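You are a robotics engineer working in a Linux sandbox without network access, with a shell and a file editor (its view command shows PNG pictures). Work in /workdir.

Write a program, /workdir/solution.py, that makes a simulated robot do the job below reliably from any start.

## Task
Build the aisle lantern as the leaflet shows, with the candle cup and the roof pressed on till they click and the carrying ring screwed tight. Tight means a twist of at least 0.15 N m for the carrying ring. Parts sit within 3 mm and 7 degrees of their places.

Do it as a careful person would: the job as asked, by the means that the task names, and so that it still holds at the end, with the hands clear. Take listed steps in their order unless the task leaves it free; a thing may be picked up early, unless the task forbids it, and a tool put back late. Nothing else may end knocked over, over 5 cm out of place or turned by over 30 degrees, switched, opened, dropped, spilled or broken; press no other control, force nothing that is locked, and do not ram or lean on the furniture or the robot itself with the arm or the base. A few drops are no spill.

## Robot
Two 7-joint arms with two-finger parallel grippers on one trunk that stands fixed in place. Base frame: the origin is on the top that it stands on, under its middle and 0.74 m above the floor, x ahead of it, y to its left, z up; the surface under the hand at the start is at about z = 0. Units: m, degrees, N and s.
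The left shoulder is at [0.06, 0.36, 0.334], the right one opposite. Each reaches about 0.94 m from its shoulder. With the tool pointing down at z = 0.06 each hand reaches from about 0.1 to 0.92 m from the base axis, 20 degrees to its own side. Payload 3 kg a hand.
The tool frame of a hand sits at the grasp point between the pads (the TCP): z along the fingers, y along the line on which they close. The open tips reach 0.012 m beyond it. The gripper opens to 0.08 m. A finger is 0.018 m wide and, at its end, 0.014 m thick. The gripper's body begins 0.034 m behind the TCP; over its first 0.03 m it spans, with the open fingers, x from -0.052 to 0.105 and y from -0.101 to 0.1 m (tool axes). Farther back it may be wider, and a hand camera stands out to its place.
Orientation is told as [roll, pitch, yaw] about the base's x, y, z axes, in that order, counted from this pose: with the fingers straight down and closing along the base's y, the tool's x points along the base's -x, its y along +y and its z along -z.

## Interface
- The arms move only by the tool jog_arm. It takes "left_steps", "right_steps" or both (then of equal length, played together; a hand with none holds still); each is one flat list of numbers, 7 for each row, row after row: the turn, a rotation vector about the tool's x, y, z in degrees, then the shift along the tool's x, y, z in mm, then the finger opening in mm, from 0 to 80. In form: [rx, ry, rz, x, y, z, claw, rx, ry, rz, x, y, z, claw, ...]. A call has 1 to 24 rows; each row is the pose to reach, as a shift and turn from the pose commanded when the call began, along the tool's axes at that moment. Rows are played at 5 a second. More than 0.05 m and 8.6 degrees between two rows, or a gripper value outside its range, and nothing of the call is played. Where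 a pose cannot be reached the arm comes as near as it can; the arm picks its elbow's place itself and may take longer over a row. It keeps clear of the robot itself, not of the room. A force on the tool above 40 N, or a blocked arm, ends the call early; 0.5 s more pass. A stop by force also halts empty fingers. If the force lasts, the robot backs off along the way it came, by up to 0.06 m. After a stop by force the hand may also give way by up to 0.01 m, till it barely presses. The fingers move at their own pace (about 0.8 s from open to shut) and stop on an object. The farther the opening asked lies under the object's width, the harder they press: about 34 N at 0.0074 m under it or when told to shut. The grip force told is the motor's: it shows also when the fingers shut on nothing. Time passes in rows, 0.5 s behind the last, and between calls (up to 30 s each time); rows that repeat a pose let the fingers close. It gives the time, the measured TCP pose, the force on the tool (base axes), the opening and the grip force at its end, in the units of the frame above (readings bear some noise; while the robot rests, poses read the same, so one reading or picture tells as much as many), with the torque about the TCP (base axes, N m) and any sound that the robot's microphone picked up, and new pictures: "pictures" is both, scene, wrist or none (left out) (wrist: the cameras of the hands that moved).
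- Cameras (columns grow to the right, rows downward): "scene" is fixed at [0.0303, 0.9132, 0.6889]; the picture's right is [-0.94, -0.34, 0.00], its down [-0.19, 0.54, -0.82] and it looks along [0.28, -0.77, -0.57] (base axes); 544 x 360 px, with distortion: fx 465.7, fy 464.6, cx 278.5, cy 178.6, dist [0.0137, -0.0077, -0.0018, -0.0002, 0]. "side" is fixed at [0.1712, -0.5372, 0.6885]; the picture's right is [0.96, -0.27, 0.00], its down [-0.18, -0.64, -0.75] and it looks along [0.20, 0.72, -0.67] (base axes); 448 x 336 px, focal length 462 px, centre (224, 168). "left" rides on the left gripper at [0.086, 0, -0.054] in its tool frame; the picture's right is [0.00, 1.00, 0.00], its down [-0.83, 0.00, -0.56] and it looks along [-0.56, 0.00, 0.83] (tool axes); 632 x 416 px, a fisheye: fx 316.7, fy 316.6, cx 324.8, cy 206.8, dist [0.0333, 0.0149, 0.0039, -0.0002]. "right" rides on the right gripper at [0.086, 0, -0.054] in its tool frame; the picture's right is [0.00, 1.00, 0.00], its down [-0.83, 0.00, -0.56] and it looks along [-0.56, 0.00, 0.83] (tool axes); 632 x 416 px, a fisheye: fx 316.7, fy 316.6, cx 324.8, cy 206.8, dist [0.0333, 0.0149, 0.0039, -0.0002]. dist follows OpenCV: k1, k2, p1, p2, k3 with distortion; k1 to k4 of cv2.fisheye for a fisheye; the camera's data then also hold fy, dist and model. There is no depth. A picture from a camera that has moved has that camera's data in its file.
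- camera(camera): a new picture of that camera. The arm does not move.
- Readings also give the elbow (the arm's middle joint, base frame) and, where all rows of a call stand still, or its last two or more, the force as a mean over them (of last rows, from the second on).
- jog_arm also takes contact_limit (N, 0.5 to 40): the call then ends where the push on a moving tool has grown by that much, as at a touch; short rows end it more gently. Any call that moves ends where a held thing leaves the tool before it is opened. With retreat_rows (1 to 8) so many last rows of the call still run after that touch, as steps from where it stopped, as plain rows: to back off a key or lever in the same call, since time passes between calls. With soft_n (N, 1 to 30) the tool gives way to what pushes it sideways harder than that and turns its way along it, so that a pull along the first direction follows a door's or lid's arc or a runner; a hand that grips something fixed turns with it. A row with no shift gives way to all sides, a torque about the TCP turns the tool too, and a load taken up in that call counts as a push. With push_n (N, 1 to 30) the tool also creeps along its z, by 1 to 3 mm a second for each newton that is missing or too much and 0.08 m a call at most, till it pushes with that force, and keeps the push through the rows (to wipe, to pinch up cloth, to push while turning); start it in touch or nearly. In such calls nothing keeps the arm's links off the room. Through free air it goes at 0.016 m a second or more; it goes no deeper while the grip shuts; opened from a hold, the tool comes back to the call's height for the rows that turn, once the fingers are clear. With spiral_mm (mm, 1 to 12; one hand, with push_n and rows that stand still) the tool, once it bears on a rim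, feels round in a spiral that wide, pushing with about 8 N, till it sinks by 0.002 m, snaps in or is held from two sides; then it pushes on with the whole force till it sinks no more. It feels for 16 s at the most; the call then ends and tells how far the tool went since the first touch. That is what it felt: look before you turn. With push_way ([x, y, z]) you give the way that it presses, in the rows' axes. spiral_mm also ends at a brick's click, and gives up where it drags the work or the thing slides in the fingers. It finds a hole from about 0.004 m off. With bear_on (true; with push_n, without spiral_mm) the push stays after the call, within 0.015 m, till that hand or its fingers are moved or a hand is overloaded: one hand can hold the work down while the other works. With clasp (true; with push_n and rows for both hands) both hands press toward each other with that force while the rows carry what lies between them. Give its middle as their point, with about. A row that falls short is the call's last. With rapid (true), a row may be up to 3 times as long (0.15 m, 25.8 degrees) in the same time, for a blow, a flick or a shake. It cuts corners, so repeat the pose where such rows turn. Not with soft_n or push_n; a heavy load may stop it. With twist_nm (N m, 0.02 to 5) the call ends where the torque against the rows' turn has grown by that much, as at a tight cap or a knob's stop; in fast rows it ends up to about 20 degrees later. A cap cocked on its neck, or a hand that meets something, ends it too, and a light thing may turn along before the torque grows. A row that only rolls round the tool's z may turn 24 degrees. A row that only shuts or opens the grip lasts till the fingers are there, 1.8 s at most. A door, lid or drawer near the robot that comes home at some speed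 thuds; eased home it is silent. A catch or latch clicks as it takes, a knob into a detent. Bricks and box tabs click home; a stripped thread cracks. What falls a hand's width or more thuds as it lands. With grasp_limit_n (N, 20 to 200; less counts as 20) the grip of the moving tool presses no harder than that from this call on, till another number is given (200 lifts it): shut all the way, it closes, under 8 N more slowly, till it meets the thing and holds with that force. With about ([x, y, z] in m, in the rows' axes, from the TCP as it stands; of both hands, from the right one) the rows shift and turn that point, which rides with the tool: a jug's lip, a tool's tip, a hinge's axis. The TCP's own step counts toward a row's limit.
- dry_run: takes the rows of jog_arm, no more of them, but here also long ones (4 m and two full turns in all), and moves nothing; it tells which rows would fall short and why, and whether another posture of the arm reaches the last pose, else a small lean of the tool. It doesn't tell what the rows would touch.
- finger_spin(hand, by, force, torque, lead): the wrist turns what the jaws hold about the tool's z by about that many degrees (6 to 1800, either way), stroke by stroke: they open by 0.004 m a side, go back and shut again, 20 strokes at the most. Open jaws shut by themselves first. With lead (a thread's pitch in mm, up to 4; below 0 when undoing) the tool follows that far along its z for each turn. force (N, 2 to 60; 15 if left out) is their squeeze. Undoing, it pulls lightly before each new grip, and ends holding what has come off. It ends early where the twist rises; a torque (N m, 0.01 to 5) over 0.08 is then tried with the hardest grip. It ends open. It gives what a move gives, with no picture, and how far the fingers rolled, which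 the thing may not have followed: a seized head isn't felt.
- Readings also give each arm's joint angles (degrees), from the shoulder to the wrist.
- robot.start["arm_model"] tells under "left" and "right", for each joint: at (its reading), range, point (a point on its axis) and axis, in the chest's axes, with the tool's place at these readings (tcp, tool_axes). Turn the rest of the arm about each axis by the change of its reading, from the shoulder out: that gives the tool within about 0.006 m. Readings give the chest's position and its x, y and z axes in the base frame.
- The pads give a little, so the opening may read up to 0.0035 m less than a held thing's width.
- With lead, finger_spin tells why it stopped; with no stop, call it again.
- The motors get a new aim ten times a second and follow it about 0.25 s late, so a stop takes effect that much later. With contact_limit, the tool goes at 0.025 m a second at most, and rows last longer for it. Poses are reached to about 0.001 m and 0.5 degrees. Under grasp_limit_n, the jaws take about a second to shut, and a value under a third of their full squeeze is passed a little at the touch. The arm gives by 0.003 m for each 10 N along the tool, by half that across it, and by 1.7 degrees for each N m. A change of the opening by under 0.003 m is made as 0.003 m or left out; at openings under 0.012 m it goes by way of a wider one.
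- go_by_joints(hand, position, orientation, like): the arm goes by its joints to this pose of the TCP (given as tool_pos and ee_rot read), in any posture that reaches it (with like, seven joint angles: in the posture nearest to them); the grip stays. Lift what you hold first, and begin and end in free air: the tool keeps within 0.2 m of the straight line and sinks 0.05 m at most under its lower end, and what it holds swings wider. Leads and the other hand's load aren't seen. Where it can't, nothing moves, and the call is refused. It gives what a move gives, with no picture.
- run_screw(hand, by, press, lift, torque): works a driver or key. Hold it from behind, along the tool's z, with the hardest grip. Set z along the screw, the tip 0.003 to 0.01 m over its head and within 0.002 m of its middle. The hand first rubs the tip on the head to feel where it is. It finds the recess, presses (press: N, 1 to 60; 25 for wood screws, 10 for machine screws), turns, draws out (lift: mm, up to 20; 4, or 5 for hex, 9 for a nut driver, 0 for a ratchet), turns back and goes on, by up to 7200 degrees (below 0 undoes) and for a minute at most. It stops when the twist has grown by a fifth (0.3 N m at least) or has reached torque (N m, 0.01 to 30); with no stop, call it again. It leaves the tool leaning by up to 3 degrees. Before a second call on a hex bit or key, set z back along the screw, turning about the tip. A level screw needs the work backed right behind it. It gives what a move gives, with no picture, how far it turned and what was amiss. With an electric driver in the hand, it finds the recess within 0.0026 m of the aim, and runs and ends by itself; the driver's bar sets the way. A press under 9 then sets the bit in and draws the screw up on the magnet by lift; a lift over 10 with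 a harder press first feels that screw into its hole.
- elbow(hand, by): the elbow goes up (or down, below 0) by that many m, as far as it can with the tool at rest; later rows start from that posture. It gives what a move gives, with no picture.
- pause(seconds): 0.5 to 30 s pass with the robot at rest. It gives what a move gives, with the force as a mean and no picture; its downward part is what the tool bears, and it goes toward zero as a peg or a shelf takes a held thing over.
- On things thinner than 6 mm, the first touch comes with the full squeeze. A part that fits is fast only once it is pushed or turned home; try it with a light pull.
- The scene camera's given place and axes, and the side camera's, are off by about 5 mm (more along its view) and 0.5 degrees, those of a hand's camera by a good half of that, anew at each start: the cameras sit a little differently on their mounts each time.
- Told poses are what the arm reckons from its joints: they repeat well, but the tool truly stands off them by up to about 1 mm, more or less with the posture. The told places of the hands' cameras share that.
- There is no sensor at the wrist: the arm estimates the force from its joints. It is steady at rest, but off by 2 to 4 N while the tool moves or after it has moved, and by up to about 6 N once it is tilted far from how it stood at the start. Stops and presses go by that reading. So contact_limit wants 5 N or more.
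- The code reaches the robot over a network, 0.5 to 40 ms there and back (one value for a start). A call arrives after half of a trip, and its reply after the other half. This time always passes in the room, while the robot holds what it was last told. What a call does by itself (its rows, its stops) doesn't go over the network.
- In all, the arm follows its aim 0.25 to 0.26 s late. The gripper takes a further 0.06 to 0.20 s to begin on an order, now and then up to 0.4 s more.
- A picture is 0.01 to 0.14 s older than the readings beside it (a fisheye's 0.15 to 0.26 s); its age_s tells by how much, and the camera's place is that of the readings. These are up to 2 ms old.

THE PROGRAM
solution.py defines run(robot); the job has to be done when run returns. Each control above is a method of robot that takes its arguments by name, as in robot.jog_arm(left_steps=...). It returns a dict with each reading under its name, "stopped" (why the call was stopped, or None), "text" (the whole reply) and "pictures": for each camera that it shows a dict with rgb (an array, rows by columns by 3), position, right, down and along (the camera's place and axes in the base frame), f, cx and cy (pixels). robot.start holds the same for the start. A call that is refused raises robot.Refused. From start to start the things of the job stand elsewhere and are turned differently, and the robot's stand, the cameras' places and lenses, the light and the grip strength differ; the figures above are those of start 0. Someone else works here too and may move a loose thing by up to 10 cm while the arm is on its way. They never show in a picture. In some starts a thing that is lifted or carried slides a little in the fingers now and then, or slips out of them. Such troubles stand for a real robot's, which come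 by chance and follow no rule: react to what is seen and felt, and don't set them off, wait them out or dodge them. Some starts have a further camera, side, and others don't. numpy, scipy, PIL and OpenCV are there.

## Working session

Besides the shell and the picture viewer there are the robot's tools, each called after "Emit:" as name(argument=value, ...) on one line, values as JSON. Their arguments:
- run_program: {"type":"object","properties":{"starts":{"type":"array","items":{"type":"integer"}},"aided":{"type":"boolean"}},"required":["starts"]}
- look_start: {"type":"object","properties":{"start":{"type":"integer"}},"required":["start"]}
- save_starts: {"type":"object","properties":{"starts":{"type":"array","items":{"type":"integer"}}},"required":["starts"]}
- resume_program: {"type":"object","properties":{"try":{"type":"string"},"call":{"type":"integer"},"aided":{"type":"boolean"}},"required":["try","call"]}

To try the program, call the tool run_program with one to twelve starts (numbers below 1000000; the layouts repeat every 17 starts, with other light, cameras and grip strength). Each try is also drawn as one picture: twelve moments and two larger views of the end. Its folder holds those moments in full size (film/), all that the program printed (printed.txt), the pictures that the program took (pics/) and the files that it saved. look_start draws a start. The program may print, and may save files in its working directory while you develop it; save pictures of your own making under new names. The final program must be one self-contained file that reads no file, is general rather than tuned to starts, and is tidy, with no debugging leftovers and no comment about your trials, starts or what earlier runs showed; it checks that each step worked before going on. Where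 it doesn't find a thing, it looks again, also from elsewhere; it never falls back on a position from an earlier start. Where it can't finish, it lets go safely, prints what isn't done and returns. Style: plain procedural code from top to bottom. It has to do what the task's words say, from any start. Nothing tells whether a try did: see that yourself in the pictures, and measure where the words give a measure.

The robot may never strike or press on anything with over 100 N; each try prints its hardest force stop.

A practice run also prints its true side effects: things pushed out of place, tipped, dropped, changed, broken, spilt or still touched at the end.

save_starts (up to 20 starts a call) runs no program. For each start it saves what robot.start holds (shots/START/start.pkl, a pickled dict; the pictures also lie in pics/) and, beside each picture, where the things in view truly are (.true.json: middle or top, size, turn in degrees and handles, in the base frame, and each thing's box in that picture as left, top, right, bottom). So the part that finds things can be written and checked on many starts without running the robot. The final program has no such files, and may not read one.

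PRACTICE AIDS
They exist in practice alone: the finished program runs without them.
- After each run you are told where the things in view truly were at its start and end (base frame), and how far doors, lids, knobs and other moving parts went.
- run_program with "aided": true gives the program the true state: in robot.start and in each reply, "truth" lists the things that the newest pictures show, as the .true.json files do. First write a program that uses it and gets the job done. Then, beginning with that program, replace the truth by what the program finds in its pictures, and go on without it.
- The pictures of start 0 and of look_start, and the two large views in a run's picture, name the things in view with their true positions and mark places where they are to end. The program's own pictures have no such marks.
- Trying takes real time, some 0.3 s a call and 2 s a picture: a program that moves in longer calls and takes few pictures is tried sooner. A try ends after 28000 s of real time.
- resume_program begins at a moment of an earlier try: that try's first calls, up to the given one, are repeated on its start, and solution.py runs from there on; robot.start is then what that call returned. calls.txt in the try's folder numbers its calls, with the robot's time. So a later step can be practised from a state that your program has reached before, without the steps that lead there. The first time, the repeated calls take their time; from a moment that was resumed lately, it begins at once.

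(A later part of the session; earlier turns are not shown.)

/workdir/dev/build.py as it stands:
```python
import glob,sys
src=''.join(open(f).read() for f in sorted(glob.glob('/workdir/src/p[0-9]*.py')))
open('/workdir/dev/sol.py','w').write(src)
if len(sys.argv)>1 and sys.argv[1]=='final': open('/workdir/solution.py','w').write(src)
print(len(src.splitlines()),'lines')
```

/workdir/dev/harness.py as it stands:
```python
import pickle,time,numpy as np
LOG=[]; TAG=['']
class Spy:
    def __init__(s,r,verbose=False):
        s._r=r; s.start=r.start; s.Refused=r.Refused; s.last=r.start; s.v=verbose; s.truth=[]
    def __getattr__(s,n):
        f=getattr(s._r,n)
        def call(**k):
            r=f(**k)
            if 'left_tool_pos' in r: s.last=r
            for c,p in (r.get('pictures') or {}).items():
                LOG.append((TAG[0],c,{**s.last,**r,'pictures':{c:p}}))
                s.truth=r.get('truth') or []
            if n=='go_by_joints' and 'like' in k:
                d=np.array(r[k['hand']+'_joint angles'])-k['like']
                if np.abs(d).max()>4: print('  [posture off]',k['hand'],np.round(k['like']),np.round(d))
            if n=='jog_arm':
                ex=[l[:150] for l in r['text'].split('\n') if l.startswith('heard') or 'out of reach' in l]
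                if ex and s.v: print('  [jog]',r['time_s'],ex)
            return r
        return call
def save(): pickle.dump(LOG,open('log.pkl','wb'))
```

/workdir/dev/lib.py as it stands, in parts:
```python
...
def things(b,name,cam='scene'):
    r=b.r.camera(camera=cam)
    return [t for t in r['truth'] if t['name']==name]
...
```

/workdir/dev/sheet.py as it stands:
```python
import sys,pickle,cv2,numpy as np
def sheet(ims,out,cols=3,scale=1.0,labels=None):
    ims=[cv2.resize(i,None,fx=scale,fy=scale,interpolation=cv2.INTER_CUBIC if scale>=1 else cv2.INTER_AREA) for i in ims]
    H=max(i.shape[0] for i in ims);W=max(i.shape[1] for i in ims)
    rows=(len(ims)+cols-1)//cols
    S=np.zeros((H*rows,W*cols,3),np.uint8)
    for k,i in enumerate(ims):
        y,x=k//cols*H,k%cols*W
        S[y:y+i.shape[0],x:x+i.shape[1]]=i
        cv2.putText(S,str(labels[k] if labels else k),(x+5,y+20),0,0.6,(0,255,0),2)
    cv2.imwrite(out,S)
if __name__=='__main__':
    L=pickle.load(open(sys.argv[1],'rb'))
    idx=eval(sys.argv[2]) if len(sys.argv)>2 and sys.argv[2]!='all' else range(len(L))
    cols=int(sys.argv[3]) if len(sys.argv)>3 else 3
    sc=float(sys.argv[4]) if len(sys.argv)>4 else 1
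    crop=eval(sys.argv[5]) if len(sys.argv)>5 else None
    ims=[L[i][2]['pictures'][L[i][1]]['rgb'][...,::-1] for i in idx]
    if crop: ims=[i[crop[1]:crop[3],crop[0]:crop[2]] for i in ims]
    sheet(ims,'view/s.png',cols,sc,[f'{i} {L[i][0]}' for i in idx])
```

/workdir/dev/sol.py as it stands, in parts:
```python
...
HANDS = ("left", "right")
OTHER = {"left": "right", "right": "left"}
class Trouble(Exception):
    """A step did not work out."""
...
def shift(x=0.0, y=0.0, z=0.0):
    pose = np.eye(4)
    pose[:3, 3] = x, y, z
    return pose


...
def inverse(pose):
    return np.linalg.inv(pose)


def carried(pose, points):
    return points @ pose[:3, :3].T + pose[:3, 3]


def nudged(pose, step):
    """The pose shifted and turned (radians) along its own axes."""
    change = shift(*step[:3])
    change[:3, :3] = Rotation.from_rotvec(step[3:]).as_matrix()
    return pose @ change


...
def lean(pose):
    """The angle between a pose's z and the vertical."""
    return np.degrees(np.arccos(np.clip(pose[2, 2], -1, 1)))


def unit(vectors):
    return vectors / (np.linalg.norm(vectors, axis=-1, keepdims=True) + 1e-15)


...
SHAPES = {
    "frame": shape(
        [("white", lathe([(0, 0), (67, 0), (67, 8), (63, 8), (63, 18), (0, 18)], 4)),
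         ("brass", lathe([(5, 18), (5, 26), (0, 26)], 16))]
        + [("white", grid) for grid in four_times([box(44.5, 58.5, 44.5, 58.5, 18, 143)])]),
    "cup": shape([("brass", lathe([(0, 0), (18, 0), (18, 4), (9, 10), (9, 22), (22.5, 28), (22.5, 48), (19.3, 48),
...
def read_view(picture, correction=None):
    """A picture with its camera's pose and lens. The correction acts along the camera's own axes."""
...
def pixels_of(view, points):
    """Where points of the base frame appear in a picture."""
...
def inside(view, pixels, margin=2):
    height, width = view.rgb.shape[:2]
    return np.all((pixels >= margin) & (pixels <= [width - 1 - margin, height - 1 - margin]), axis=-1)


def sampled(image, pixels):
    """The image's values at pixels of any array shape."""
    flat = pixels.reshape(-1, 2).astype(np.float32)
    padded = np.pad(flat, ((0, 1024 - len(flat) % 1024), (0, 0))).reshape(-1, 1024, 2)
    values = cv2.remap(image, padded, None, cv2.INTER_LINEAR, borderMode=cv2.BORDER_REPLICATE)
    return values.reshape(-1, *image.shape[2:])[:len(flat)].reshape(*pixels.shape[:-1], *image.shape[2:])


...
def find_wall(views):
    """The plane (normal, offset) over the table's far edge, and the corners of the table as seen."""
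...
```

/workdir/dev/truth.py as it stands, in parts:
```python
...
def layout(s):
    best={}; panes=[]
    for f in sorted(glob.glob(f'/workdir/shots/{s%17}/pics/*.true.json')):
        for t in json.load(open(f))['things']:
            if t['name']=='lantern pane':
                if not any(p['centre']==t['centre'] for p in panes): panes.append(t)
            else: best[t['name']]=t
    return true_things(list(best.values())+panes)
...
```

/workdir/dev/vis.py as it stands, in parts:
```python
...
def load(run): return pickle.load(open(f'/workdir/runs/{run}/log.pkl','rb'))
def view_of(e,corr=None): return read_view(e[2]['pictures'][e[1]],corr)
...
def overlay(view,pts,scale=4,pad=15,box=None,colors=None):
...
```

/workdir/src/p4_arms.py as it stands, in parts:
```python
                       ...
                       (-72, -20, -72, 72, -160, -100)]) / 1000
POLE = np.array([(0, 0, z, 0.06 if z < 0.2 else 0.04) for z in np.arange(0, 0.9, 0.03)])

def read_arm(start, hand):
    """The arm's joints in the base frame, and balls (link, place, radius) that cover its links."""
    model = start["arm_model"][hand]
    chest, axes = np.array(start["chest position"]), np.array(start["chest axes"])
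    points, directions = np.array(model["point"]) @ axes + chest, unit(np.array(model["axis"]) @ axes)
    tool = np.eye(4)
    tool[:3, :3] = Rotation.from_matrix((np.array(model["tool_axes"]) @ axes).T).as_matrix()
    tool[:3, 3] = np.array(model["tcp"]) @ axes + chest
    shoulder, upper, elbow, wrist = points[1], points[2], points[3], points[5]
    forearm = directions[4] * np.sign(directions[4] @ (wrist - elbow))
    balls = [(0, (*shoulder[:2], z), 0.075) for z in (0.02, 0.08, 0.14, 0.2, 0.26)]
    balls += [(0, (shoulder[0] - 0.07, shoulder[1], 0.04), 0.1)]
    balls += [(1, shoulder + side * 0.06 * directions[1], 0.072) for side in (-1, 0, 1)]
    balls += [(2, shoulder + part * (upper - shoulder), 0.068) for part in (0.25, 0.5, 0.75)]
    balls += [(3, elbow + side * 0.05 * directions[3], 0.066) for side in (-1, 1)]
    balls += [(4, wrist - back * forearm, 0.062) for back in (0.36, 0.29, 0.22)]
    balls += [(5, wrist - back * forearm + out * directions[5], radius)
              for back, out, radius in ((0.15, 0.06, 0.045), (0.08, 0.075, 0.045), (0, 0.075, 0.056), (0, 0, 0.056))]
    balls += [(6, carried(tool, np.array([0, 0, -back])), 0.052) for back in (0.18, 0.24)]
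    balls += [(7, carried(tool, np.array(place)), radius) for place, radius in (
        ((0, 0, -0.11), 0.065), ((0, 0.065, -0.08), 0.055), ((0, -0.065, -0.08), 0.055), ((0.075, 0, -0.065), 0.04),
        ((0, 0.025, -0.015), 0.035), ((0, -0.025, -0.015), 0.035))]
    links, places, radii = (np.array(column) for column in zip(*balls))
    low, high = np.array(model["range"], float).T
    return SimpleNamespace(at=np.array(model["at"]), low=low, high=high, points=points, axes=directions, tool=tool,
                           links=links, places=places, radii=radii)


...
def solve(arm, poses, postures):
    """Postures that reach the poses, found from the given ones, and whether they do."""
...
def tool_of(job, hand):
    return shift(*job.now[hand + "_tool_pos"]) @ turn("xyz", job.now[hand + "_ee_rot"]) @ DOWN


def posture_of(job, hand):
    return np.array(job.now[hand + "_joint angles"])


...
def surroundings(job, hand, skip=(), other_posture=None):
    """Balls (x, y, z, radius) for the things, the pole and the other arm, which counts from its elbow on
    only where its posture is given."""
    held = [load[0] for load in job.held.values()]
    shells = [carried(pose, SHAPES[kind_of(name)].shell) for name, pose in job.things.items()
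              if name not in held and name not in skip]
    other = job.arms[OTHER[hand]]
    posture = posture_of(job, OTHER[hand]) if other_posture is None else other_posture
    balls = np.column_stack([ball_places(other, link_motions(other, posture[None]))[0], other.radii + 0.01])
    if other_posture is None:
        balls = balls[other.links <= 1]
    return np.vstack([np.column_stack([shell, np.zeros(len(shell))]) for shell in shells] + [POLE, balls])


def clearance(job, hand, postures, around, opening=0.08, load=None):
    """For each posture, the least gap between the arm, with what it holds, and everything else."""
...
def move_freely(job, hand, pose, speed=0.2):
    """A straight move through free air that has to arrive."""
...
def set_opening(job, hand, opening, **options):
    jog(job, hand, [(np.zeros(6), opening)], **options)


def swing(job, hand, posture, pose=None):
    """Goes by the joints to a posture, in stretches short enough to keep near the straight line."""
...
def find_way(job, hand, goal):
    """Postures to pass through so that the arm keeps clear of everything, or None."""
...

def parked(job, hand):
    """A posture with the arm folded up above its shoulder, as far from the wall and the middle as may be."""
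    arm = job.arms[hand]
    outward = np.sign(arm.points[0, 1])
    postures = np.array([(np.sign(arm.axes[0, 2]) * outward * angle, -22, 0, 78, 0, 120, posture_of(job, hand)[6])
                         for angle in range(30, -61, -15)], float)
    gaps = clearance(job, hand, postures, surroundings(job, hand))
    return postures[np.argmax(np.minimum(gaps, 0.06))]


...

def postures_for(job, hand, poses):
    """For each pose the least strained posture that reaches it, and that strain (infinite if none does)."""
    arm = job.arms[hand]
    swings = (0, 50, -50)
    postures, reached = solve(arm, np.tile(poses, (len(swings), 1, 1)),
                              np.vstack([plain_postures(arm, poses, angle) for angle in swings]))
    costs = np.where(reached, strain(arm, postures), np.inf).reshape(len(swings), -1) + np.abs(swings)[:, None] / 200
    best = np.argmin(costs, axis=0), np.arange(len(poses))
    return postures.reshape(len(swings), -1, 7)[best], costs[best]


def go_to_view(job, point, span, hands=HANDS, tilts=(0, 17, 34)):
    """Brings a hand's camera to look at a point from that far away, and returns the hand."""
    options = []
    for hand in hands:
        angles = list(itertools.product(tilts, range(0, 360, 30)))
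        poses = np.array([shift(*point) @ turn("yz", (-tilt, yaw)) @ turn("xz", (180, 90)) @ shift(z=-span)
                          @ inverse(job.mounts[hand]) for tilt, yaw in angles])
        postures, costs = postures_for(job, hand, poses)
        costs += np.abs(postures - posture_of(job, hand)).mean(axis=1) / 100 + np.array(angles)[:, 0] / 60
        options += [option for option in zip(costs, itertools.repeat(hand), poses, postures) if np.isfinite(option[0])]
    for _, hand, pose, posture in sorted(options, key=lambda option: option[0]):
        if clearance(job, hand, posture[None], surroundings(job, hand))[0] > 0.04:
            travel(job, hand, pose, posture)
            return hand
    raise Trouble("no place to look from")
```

View /workdir/view/s.png

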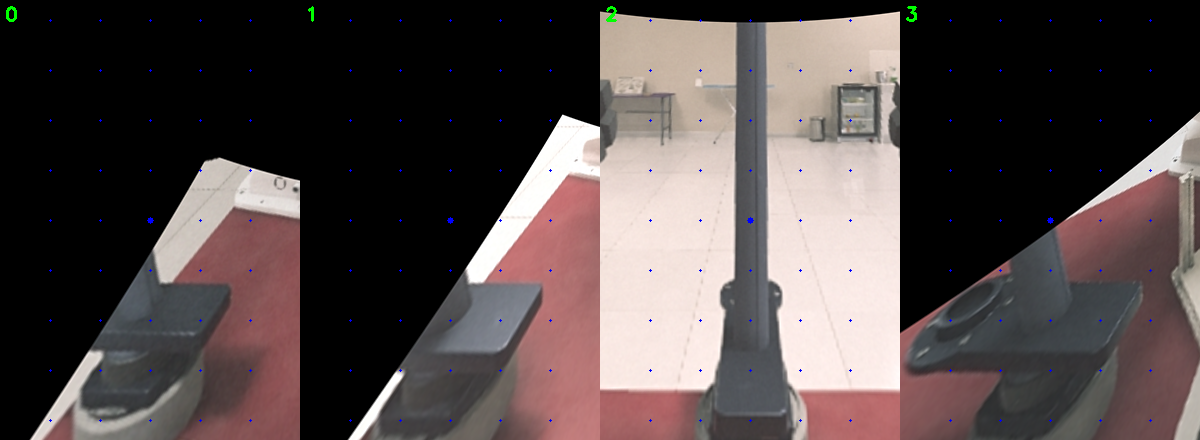

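```bash
cd /workdir
python3 - <<'E'
s=open('/workdir/src/p4_arms.py').read()
s=s.replace('''POLE = np.array([(0, 0, z, 0.06 if z < 0.2 else 0.04) for z in np.arange(0, 0.9, 0.03)])''',
'''# Balls (x, y, z, radius) round the mast between the arms.
MAST = np.array([(0, 0, 0.02, 0.052), (0.033, 0, 0.09, 0.04), (-0.06, 0, 0.09, 0.04)]
                + [(-0.01, 0, z, 0.028) for z in np.arange(0.06, 1.2, 0.025)])''')
s=s.replace('''    """Balls (x, y, z, radius) for the things, the pole and the other arm, which counts from its elbow on
    only where its posture is given."""''','''    """Balls (x, y, z, radius) for the things, the mast and the other arm. Without a posture for that arm,
    only the part counts that it cannot turn away."""''')
s=s.replace('''        balls = balls[other.links <= 1]
''','''        balls = balls[np.linalg.norm(balls[:, :2] - other.points[0, :2], axis=1) < 0.02]
        balls = balls[balls[:, 2] < other.points[1, 2] + 0.01]
''')
s=s.replace("[POLE, balls]","[MAST, balls]")
s=s.replace('''    balls += [(0, (shoulder[0] - 0.07, shoulder[1], 0.04), 0.1)]
''','''    balls += [(0, (*shoulder[:2], 0), 0.1)]
''')
a=s.index('def parked('); b=s.index('def postures_for(')
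s=s[:a]+'''def follow(job, hand, posture, pose=None):
    way = find_way(job, hand, posture)
    if way is None:
        raise Trouble(f"no clear way for the {hand} arm")
    for stop in way[:-1]:
        swing(job, hand, stop)
    swing(job, hand, way[-1], pose)


def park(job, hand, others_postures):
    """Stands the arm up over its shoulder, turned so that it is clear of the other arm in those postures."""
    arm, now = job.arms[hand], posture_of(job, hand)
    postures = np.array([(angle, -15, 0, 45, 0, 150, now[6]) for angle in range(-90, 91, 15)], float)
    gaps = clearance(job, hand, postures, surroundings(job, hand))
    for index, posture in enumerate(postures):
        around = surroundings(job, OTHER[hand], job.things, posture)
        gaps[index] = min(gaps[index], clearance(job, OTHER[hand], others_postures, around).min())
    goal = postures[np.argmax(np.minimum(gaps, 0.05) - np.abs(postures[:, 0] - now[0]) / 20000)]
    if np.max(np.abs(goal - now)) > 10:
        follow(job, hand, goal)


def travel(job, hand, pose, postures):
    """Takes the tool to a pose in the first of the postures, with the other arm clear of them all."""
    park(job, OTHER[hand], np.vstack([postures, posture_of(job, hand)]))
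    follow(job, hand, postures[0], pose)


'''+s[b:]
s=s.replace("travel(job, hand, pose, posture)\n            return hand","travel(job, hand, pose, posture[None])\n            return hand")
s=s.replace("    arm, now = job.arms[hand], posture_of(job, hand)\n","    now = posture_of(job, hand)\n")
open('/workdir/src/p4_arms.py','w').write(s)
E
cat >> src/p3_vision.py <<'E'


# ---------------------------------------------------------------- fitting shapes to edges

CHANNEL_WEIGHTS = np.array([1, 1.5, 1.5], np.float32)


def unhidden(view, points, blockers):
    """Which points the camera sees past the blockers, each a (shape, pose)."""
    free = np.ones(len(points), bool)
    for form, pose in blockers:
        back = inverse(pose)
        eye = carried(back, view.camera[:3, 3])
        rays = carried(back, points) - eye
        middle = (form.low + form.high) / 2 - eye
        close = np.linalg.norm(np.cross(unit(rays), middle), axis=1) < np.linalg.norm(form.high - form.low) / 2
        depths = np.sum((form.quads[:, 0] - eye) * form.normals, axis=1)
        front = depths < 0
        if not (close.any() and front.any()):
            continue
        quads = form.quads[front] - eye
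        hit = rays[close] @ form.normals[front].T < depths[front] - 1e-4
        for corner in range(4):
            hit &= rays[close] @ np.cross(quads[:, corner], quads[:, corner - 1]).T >= -1e-14
        free[close] &= ~hit.any(axis=1)
    return free


def seen_edges(view, form, pose, blockers=(), most=600):
    """Indices of the edge samples that show in the view."""
    rays = form.edges[:, :3] - carried(inverse(pose), view.camera[:3, 3])
    first, second = (np.sum(rays * form.edges[:, k:k + 3], axis=1) < 0 for k in (6, 9))
    sharp = np.sum(form.edges[:, 6:9] * form.edges[:, 9:], axis=1) < 0.83
    across = np.abs(np.sum(unit(rays) * form.edges[:, 3:6], axis=1)) < 0.97
    index = np.flatnonzero(((first != second) | (first & sharp)) & across)
    index = index[np.unique(np.linspace(0, len(index) - 1, min(most, len(index))).astype(int))]
    points = carried(pose, form.edges[index, :3])
    return index[inside(view, pixels_of(view, points), 4) & unhidden(view, points, [(form, pose), *blockers])]


def edge_pixels(view, edges, pose):
    """The pixels of edge samples, and the directions across the edges there."""
    pixels = pixels_of(view, carried(pose, edges[:, :3]))
    along = unit(pixels_of(view, carried(pose, edges[:, :3] + 1e-4 * edges[:, 3:6])) - pixels)
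    return pixels, along[:, ::-1] * [1, -1]


def edge_offsets(view, pixels, across, reach):
    """How far across from each pixel the likeliest edge lies, and how clear it is (0 to 1)."""
    steps = np.arange(-np.ceil(reach) - 1, np.ceil(reach) + 1.1, 0.5)
    along = across[:, ::-1] * [1, -1]
    places = pixels[:, None] + steps[:, None] * across[:, None]
    profile = sum(sampled(view.lab, places + side * along[:, None]) for side in (-1, 0, 1)) / 3 * CHANNEL_WEIGHTS
    slope = np.linalg.norm(profile[:, 2:] - profile[:, :-2], axis=2)
    before, here, after = slope[:, :-2], slope[:, 1:-1], slope[:, 2:]
    clear = here ** 2 / (here ** 2 + 9)
    merit = ((here >= before) & (here > after)) * np.sqrt(here) * clear * np.exp(-(steps[2:-2] / reach) ** 2 * 2)
    best = np.arange(len(pixels)), np.argmax(merit, axis=1)
    fraction = (before - after)[best] / np.minimum((before - 2 * here + after)[best], -1e-6) / 2
    return steps[2:-2][best[1]] + np.clip(fraction, -0.5, 0.5) / 2, clear[best] * (merit[best] > 0)


def pixel_pull(view, points, across):
    """How many pixels across its edge each point moves per metre along each base axis."""
    here = pixels_of(view, points)
    return np.column_stack([np.sum((pixels_of(view, points + 1e-5 * axis) - here) * across, axis=1)
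                            for axis in np.eye(3)]) / 1e-5


def fit(view, form, pose, about, spread, blockers=(), reaches=(6, 4, 3, 2, 2, 2)):
    """Moves a shape until its edges lie on those in the picture. Spread tells how far it may shift along and
    turn (radians) round the axes of the pose `about`. Returns the pose and the share of edges that match."""
    rest = inverse(about) @ pose
    step = np.zeros(6)
    match = 0.0
    for reach in reaches:
        frame = nudged(about, step)
        edges = form.edges[seen_edges(view, form, frame @ rest, blockers)]
        if len(edges) < 12:
            return pose, 0.0
        pixels, across = edge_pixels(view, edges, frame @ rest)
        offsets, clear = edge_offsets(view, pixels, across, reach)
        pull = pixel_pull(view, carried(frame @ rest, edges[:, :3]), across) @ frame[:3, :3]
        effect = np.hstack([pull, np.cross(carried(rest, edges[:, :3]), pull)])
        change = np.zeros(6)
        for _ in range(4):
            weights = clear / (1 + ((offsets - effect @ change) / (0.3 * reach)) ** 2) ** 2
            change = np.linalg.solve(effect.T * weights @ effect + np.diag(1 / np.square(spread)),
                                     effect.T * weights @ offsets - step / np.square(spread))
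        step += change
        match = np.mean(clear * np.exp(-((offsets - effect @ change) / 1.2) ** 2))
    return nudged(about, step) @ rest, match
E
python3 dev/build.py; cd dev; python3 - <<'E'
from vis import *
import time
L=load('004_start8'); T=layout(8)
print([(i,e[0],e[1][0]) for i,e in enumerate(L)])
ims=[]
for i,n in ((0,'frame'),(2,'frame'),(9,'roof'),(10,'roof'),(12,'cup'),(13,'cup'),(15,'candle'),(16,'candle'),(18,'hood'),(19,'hood'),(22,'ring'),(23,'ring')):
    v=view_of(L[i]); f=SHAPES[n]; t=time.time()
    about=shift(*T[n][:3,3])
    P,m=fit(v,f,T[n],about,[.01,.01,.002,.003,.003,.1],reaches=(10,8,6,4,3,2,2))
    print(i,n,(P[:3,3]-T[n][:3,3])*1000,round(m,2),'%.2fs'%(time.time()-t))
    ims.append(overlay(v,carried(P,f.edges[seen_edges(v,f,P),:3]),330))
sheet(ims,'../view/s.png',4,1)
E
```

```text
655 lines
[(0, 'frame', 'r'), (1, 'frame', 'r'), (2, 'frame', 'r'), (3, 'frame', 'r'), (4, 'post', 'r'), (5, 'post', 'r'), (6, 'post', 'r'), (7, 'post', 'r'), (8, 'post', 'r'), (9, 'lantern roof', 'r'), (10, 'lantern roof', 'r'), (11, 'lantern roof', 'r'), (12, 'candle cup', 'r'), (13, 'candle cup', 'r'), (14, 'candle cup', 'r'), (15, 'votive candle', 'r'), (16, 'votive candle', 'r'), (17, 'votive candle', 'r'), (18, 'chimney hood', 'r'), (19, 'chimney hood', 'r'), (20, 'chimney hood', 'r'), (21, 'carrying ring', 'r'), (22, 'carrying ring', 'r'), (23, 'carrying ring', 'r'), (24, 'carrying ring', 'r'), (25, 'carrying ring', 'r'), (26, 'panes', 'r'), (27, 'panes', 'r'), (28, 'panes', 'r'), (29, 'panes', 'r')]
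0 frame [ 0.7432 -0.9826  3.4914] 0.38 0.03s
2 frame [ 1.9961 -0.406   3.8792] 0.41 0.03s
9 roof [ 0.989  -3.3557 -2.7435] 0.62 0.03s
10 roof [ 3.9355 -2.0084 -2.0188] 0.59 0.03s
12 cup [ 5.4903 -0.6881 -2.2707] 0.61 0.03s
13 cup [ 4.5772 -0.1476 -3.0589] 0.51 0.03s
15 candle [ 1.4524 -2.744  -0.6098] 0.95 0.01s
16 candle [ 3.8359 -1.497   1.5299] 0.73 0.02s
18 hood [ 0.5396 -2.8274  0.0789] 0.95 0.01s
19 hood [ 3.5056 -1.5352  2.3518] 0.64 0.02s
22 ring [ 4.0631 -0.6638 -5.9718] 0.48 0.02s
23 ring [ 3.1862  2.0091 -6.1681] 0.47 0.02s
```

View /workdir/view/s.png

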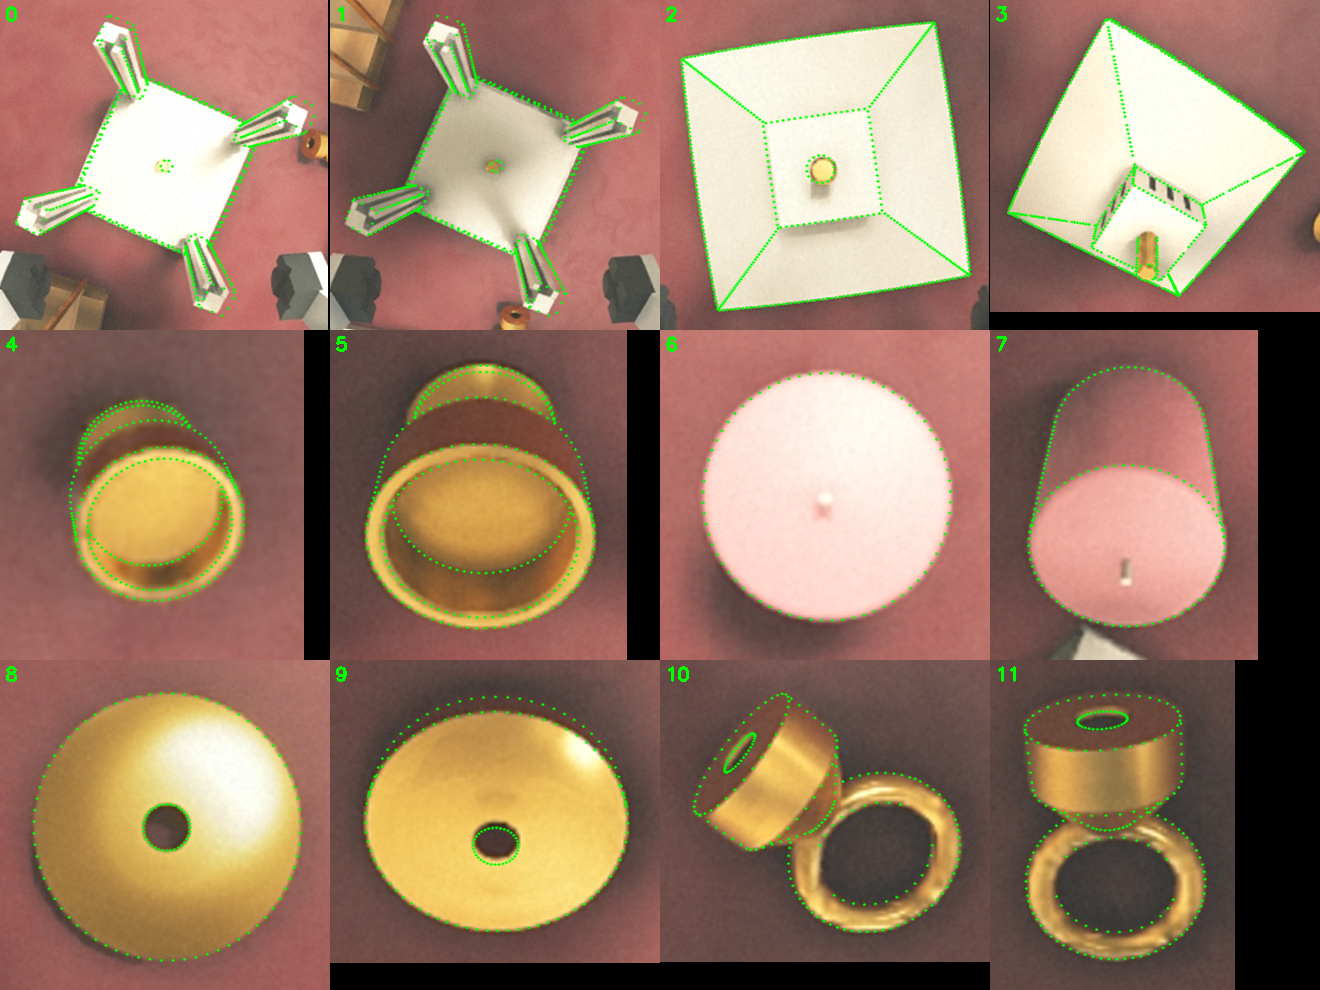

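```bash
cd /workdir; cat > solution.py <<'E'
import sys,os,traceback
sys.path.insert(0,'/workdir/dev')
from truth import *
import harness as H
def run(robot):
    try: main(H.Spy(robot,True))
    except Exception: traceback.print_exc(file=sys.stdout)
    H.save()
def main(robot):
    s=int(os.getcwd().split('start')[-1]); st=robot.start
    job=SimpleNamespace(robot=robot,now=st,arms={h:read_arm(st,h) for h in HANDS},things={},held={},opening={h:0.08 for h in HANDS})
    job.wall=find_wall([read_view(p) for p in st['pictures'].values()])[0]
    job.mounts={h:inverse(tool_of(job,h))@read_view(st['pictures'][h]).camera for h in HANDS}
    def snap(h,tag):
        H.TAG[0]=tag; robot.pause(seconds=0.5); robot.camera(camera=h)
    for h in HANDS:
        T=tool_of(job,h); move_freely(job,h,shift(z=0.4-T[2,3])@T)
    job.things=layout(s)
    h='right' if s!=7 else 'left'
    for n,z,views in (('frame',0.02,[(0.3,0),(0.2,72),(0.28,35)]),('frame',0.135,[(0.13,0),(0.14,60)]),('roof',0.04,[(0.2,0),(0.17,80),(0.2,40)]),('cup',0.025,[(0.16,20),(0.15,70)]),
                      ('hood',0.005,[(0.16,20),(0.16,68)]),('ring',0.012,[(0.16,0),(0.15,66)]),('candle',0.025,[(0.16,70),(0.17,30)]),('block',0.05,[(0.28,0),(0.22,70),(0.25,40)]),('leaflet',0.1,[(0.4,50)])):
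        for (span,tilt),o in zip(views,(0.08,0.045,0.02)):
            try:
                go_to_view(job,(*job.things[n][:2,3],z),span,[h],(tilt,)); set_opening(job,h,o); snap(h,n)
            except Trouble as e: print(n,span,tilt,e)
    print('end',job.now['time_s'])
E
```

```text
(no output)
```

Emit:
run_program(starts=[11,7,12], aided=true)

```text
start 11: the program ran to its end; ended at 64 s after 51 calls; force stops 0; side effects: none; picture: runs/017_start11/film.png
truly, at the start (base frame, m): lantern frame middle [0.215, 0.013, 0.072], turned 88.0 degrees; votive candle middle [0.402, 0.111, 0.026], turned -75.0 degrees; lantern pane middle [0.447, -0.031, 0.07], turned -2.0 degrees; lantern pane middle [0.445, -0.075, 0.07], turned -2.0 degrees; lantern pane middle [0.443, -0.127, 0.07], turned -2.0 degrees; lantern pane middle [0.441, -0.171, 0.07], turned -2.0 degrees; chimney hood middle [0.477, -0.264, 0.006], turned 172.0 degrees; candle cup middle [0.223, 0.193, 0.024], turned -180.0 degrees; lantern roof middle [0.375, 0.33, 0.046], turned 127.0 degrees; carrying ring middle [0.334, -0.077, 0.01], turned 26.0 degrees; leaflet middle [0.609, 0.356, 0.133], turned -87.0 degrees; pane block middle [0.444, -0.101, 0.016], turned -92.0 degrees
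truly, at the end (base frame, m): lantern frame middle [0.215, 0.013, 0.072], turned 88.0 degrees; votive candle middle [0.402, 0.111, 0.026], turned -75.0 degrees; lantern pane middle [0.447, -0.031, 0.07], turned -2.0 degrees; lantern pane middle [0.445, -0.075, 0.07], turned -2.0 degrees; lantern pane middle [0.443, -0.127, 0.07], turned -2.0 degrees; lantern pane middle [0.441, -0.171, 0.07], turned -2.0 degrees; chimney hood middle [0.477, -0.264, 0.006], turned 172.0 degrees; candle cup middle [0.223, 0.193, 0.024], turned -180.0 degrees; lantern roof middle [0.331, 0.262, 0.046], turned 129.0 degrees; carrying ring middle [0.334, -0.077, 0.01], turned 26.0 degrees; leaflet middle [0.609, 0.356, 0.133], turned -87.0 degrees; pane block middle [0.444, -0.101, 0.016], turned -92.0 degrees
  [posture off] left [ 15. -15.   0.  45.   0. 150.  18.] [-5. -0.  2.  0.  1. -0. -2.]
  [posture off] right [ 35.   1.   3. 118.   2.  77.   7.] [-16.   0.  16.   0.  -0.  -0.   0.]
frame 0.2 72 no place to look from
frame 0.13 0 no place to look from
frame 0.14 60 no place to look from
roof 0.17 80 no place to look from
cup 0.16 20 no place to look from
cup 0.15 70 no place to look from
hood 0.16 20 no place to look from
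ring 0.16 0 no place to look from
ring 0.15 66 no place to look from
candle 0.16 70 no place to look from
block 0.22 70 no place to look from
end 62.6

start 7: the program ran to its end; ended at 107 s after 77 calls; force stops 0; side effects: none; picture: runs/017_start7/film.png
truly, at the start (base frame, m): lantern frame middle [0.412, 0.17, 0.072], turned 90.0 degrees; votive candle middle [0.406, 0.391, 0.026], turned -103.0 degrees; lantern pane middle [0.378, -0.005, 0.07], turned 4.0 degrees; lantern pane middle [0.381, -0.05, 0.07], turned 4.0 degrees; lantern pane middle [0.384, -0.101, 0.07], turned 4.0 degrees; lantern pane middle [0.387, -0.145, 0.07], turned 4.0 degrees; chimney hood middle [0.466, -0.244, 0.006], turned 63.0 degrees; candle cup middle [0.226, 0.107, 0.024], turned 136.0 degrees; lantern roof middle [0.267, 0.324, 0.046], turned -93.0 degrees; carrying ring middle [0.497, -0.023, 0.01], turned 74.0 degrees; leaflet middle [0.609, 0.511, 0.133], turned -78.0 degrees; pane block middle [0.383, -0.075, 0.016], turned -86.0 degrees
truly, at the end (base frame, m): lantern frame middle [0.478, 0.155, 0.072], turned 102.0 degrees; votive candle middle [0.406, 0.391, 0.026], turned -103.0 degrees; lantern pane middle [0.378, -0.005, 0.07], turned 4.0 degrees; lantern pane middle [0.381, -0.05, 0.07], turned 4.0 degrees; lantern pane middle [0.384, -0.101, 0.07], turned 4.0 degrees; lantern pane middle [0.387, -0.145, 0.07], turned 4.0 degrees; chimney hood middle [0.466, -0.244, 0.006], turned 63.0 degrees; candle cup middle [0.226, 0.107, 0.024], turned 136.0 degrees; lantern roof middle [0.267, 0.324, 0.046], turned -93.0 degrees; carrying ring middle [0.497, -0.023, 0.01], turned 74.0 degrees; leaflet middle [0.609, 0.511, 0.133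], turned -78.0 degrees
  [posture off] right [ 15. -15.   0.  45.   0. 150.  17.] [-6. -0.  3.  0.  2. -0. -2.]
frame 0.2 72 no place to look from
frame 0.13 0 no place to look from
  [posture off] left [ -27.   -9.    3.  161.   27.   70. -163.] [ 5.  0. -5.  0. -1. -0.  1.]
  [posture off] left [ -26.    3.    4.  160.   30.   59. -168.] [ 6.  0. -6. -0.  0.  0. -0.]
roof 0.2 40 no place to look from
cup 0.15 70 no place to look from
hood 0.16 68 no place to look from
  [posture off] left [ -36.   -2.   11.  153.   41.   54. -147.] [ 5.  0. -5. -0. -0. -0.  0.]
  [posture off] left [ -36.    9.   12.  152.   45.   46. -154.] [ 5.  0. -5. -0.  1.  1. -1.]
block 0.22 70 no place to look from
end 105.6

start 12: the program ran to its end; ended at 55 s after 43 calls; force stops 0; side effects: none; picture: runs/017_start12/film.png
truly, at the start (base frame, m): lantern frame middle [0.332, 0.133, 0.072], turned -9.0 degrees; votive candle middle [0.209, 0.204, 0.026], turned 94.0 degrees; lantern pane middle [0.305, 0.006, 0.07], turned -1.0 degrees; lantern pane middle [0.304, -0.038, 0.07], turned -1.0 degrees; lantern pane middle [0.303, -0.089, 0.07], turned -1.0 degrees; lantern pane middle [0.302, -0.134, 0.07], turned -1.0 degrees; chimney hood middle [0.48, 0.199, 0.006], turned -50.0 degrees; candle cup middle [0.214, 0.307, 0.024], turned 98.0 degrees; lantern roof middle [0.398, 0.35, 0.046], turned 145.0 degrees; carrying ring middle [0.145, 0.119, 0.01], turned 70.0 degrees; leaflet middle [0.651, 0.334, 0.133], turned -89.0 degrees; pane block middle [0.303, -0.064, 0.016], turned -91.0 degrees
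truly, at the end (base frame, m): lantern frame middle [0.332, 0.133, 0.072], turned -9.0 degrees; votive candle middle [0.209, 0.204, 0.026], turned 94.0 degrees; lantern pane middle [0.305, 0.006, 0.07], turned -1.0 degrees; lantern pane middle [0.304, -0.038, 0.07], turned -1.0 degrees; lantern pane middle [0.303, -0.089, 0.07], turned -1.0 degrees; lantern pane middle [0.302, -0.134, 0.07], turned -1.0 degrees; chimney hood middle [0.48, 0.199, 0.006], turned -50.0 degrees; candle cup middle [0.214, 0.307, 0.024], turned 98.0 degrees; lantern roof middle [0.398, 0.35, 0.046], turned 145.0 degrees; carrying ring middle [0.145, 0.119, 0.01], turned 70.0 degrees; leaflet middle [0.651, 0.334, 0.133], turned -89.0 degrees
frame 0.2 72 no place to look from
frame 0.13 0 no place to look from
frame 0.14 60 no place to look from
roof 0.17 80 no place to look from
cup 0.16 20 no place to look from
cup 0.15 70 no place to look from
hood 0.16 20 no place to look from
hood 0.16 68 no place to look from
ring 0.16 0 no place to look from
ring 0.15 66 no place to look from
candle 0.16 70 no place to look from
candle 0.17 30 no place to look from
  [posture off] right [  46.   -2.    1.  142.    2.   45. -165.] [-14.   0.  14.  -0.   1.   0.  -1.]
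end 54.0
```

```bash
cd /workdir/dev; python3 - <<'E'
from vis import *
for r in ('017_start7','017_start11','017_start12'):
    L=load(r); print([(i,e[0],round(lean(view_of(e).camera@DOWN))) for i,e in enumerate(L)])
L=load('017_start7'); ims=[]
for i,e in enumerate(L):
    v=view_of(e)
    if lean(v.camera@DOWN)>55 or e[0] in('block','leaflet'):
        ims.append(v.rgb[60:340,150:490,::-1][::-1,::-1].copy())
L=load('007_start11'); ims.append(view_of(L[4]).rgb[60:340,150:490,::-1][::-1,::-1].copy())
L=load('009_start11'); ims.append(view_of(L[4]).rgb[40:320,150:490,::-1][::-1,::-1].copy())
sheet(ims,'../view/s.png',3,1.3)
E
```

```text
[(0, 'frame', 0), (1, 'frame', 35), (2, 'frame', 60), (3, 'roof', 0), (4, 'roof', 80), (5, 'cup', 20), (6, 'hood', 20), (7, 'ring', 0), (8, 'ring', 66), (9, 'candle', 70), (10, 'candle', 30), (11, 'block', 0), (12, 'block', 40), (13, 'leaflet', 50)]
[(0, 'frame', 0), (1, 'frame', 35), (2, 'roof', 0), (3, 'roof', 40), (4, 'hood', 68), (5, 'candle', 30), (6, 'block', 0), (7, 'block', 40), (8, 'leaflet', 50)]
[(0, 'frame', 0), (1, 'frame', 35), (2, 'roof', 0), (3, 'roof', 40), (4, 'block', 0), (5, 'block', 70), (6, 'block', 40), (7, 'leaflet', 50)]
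```

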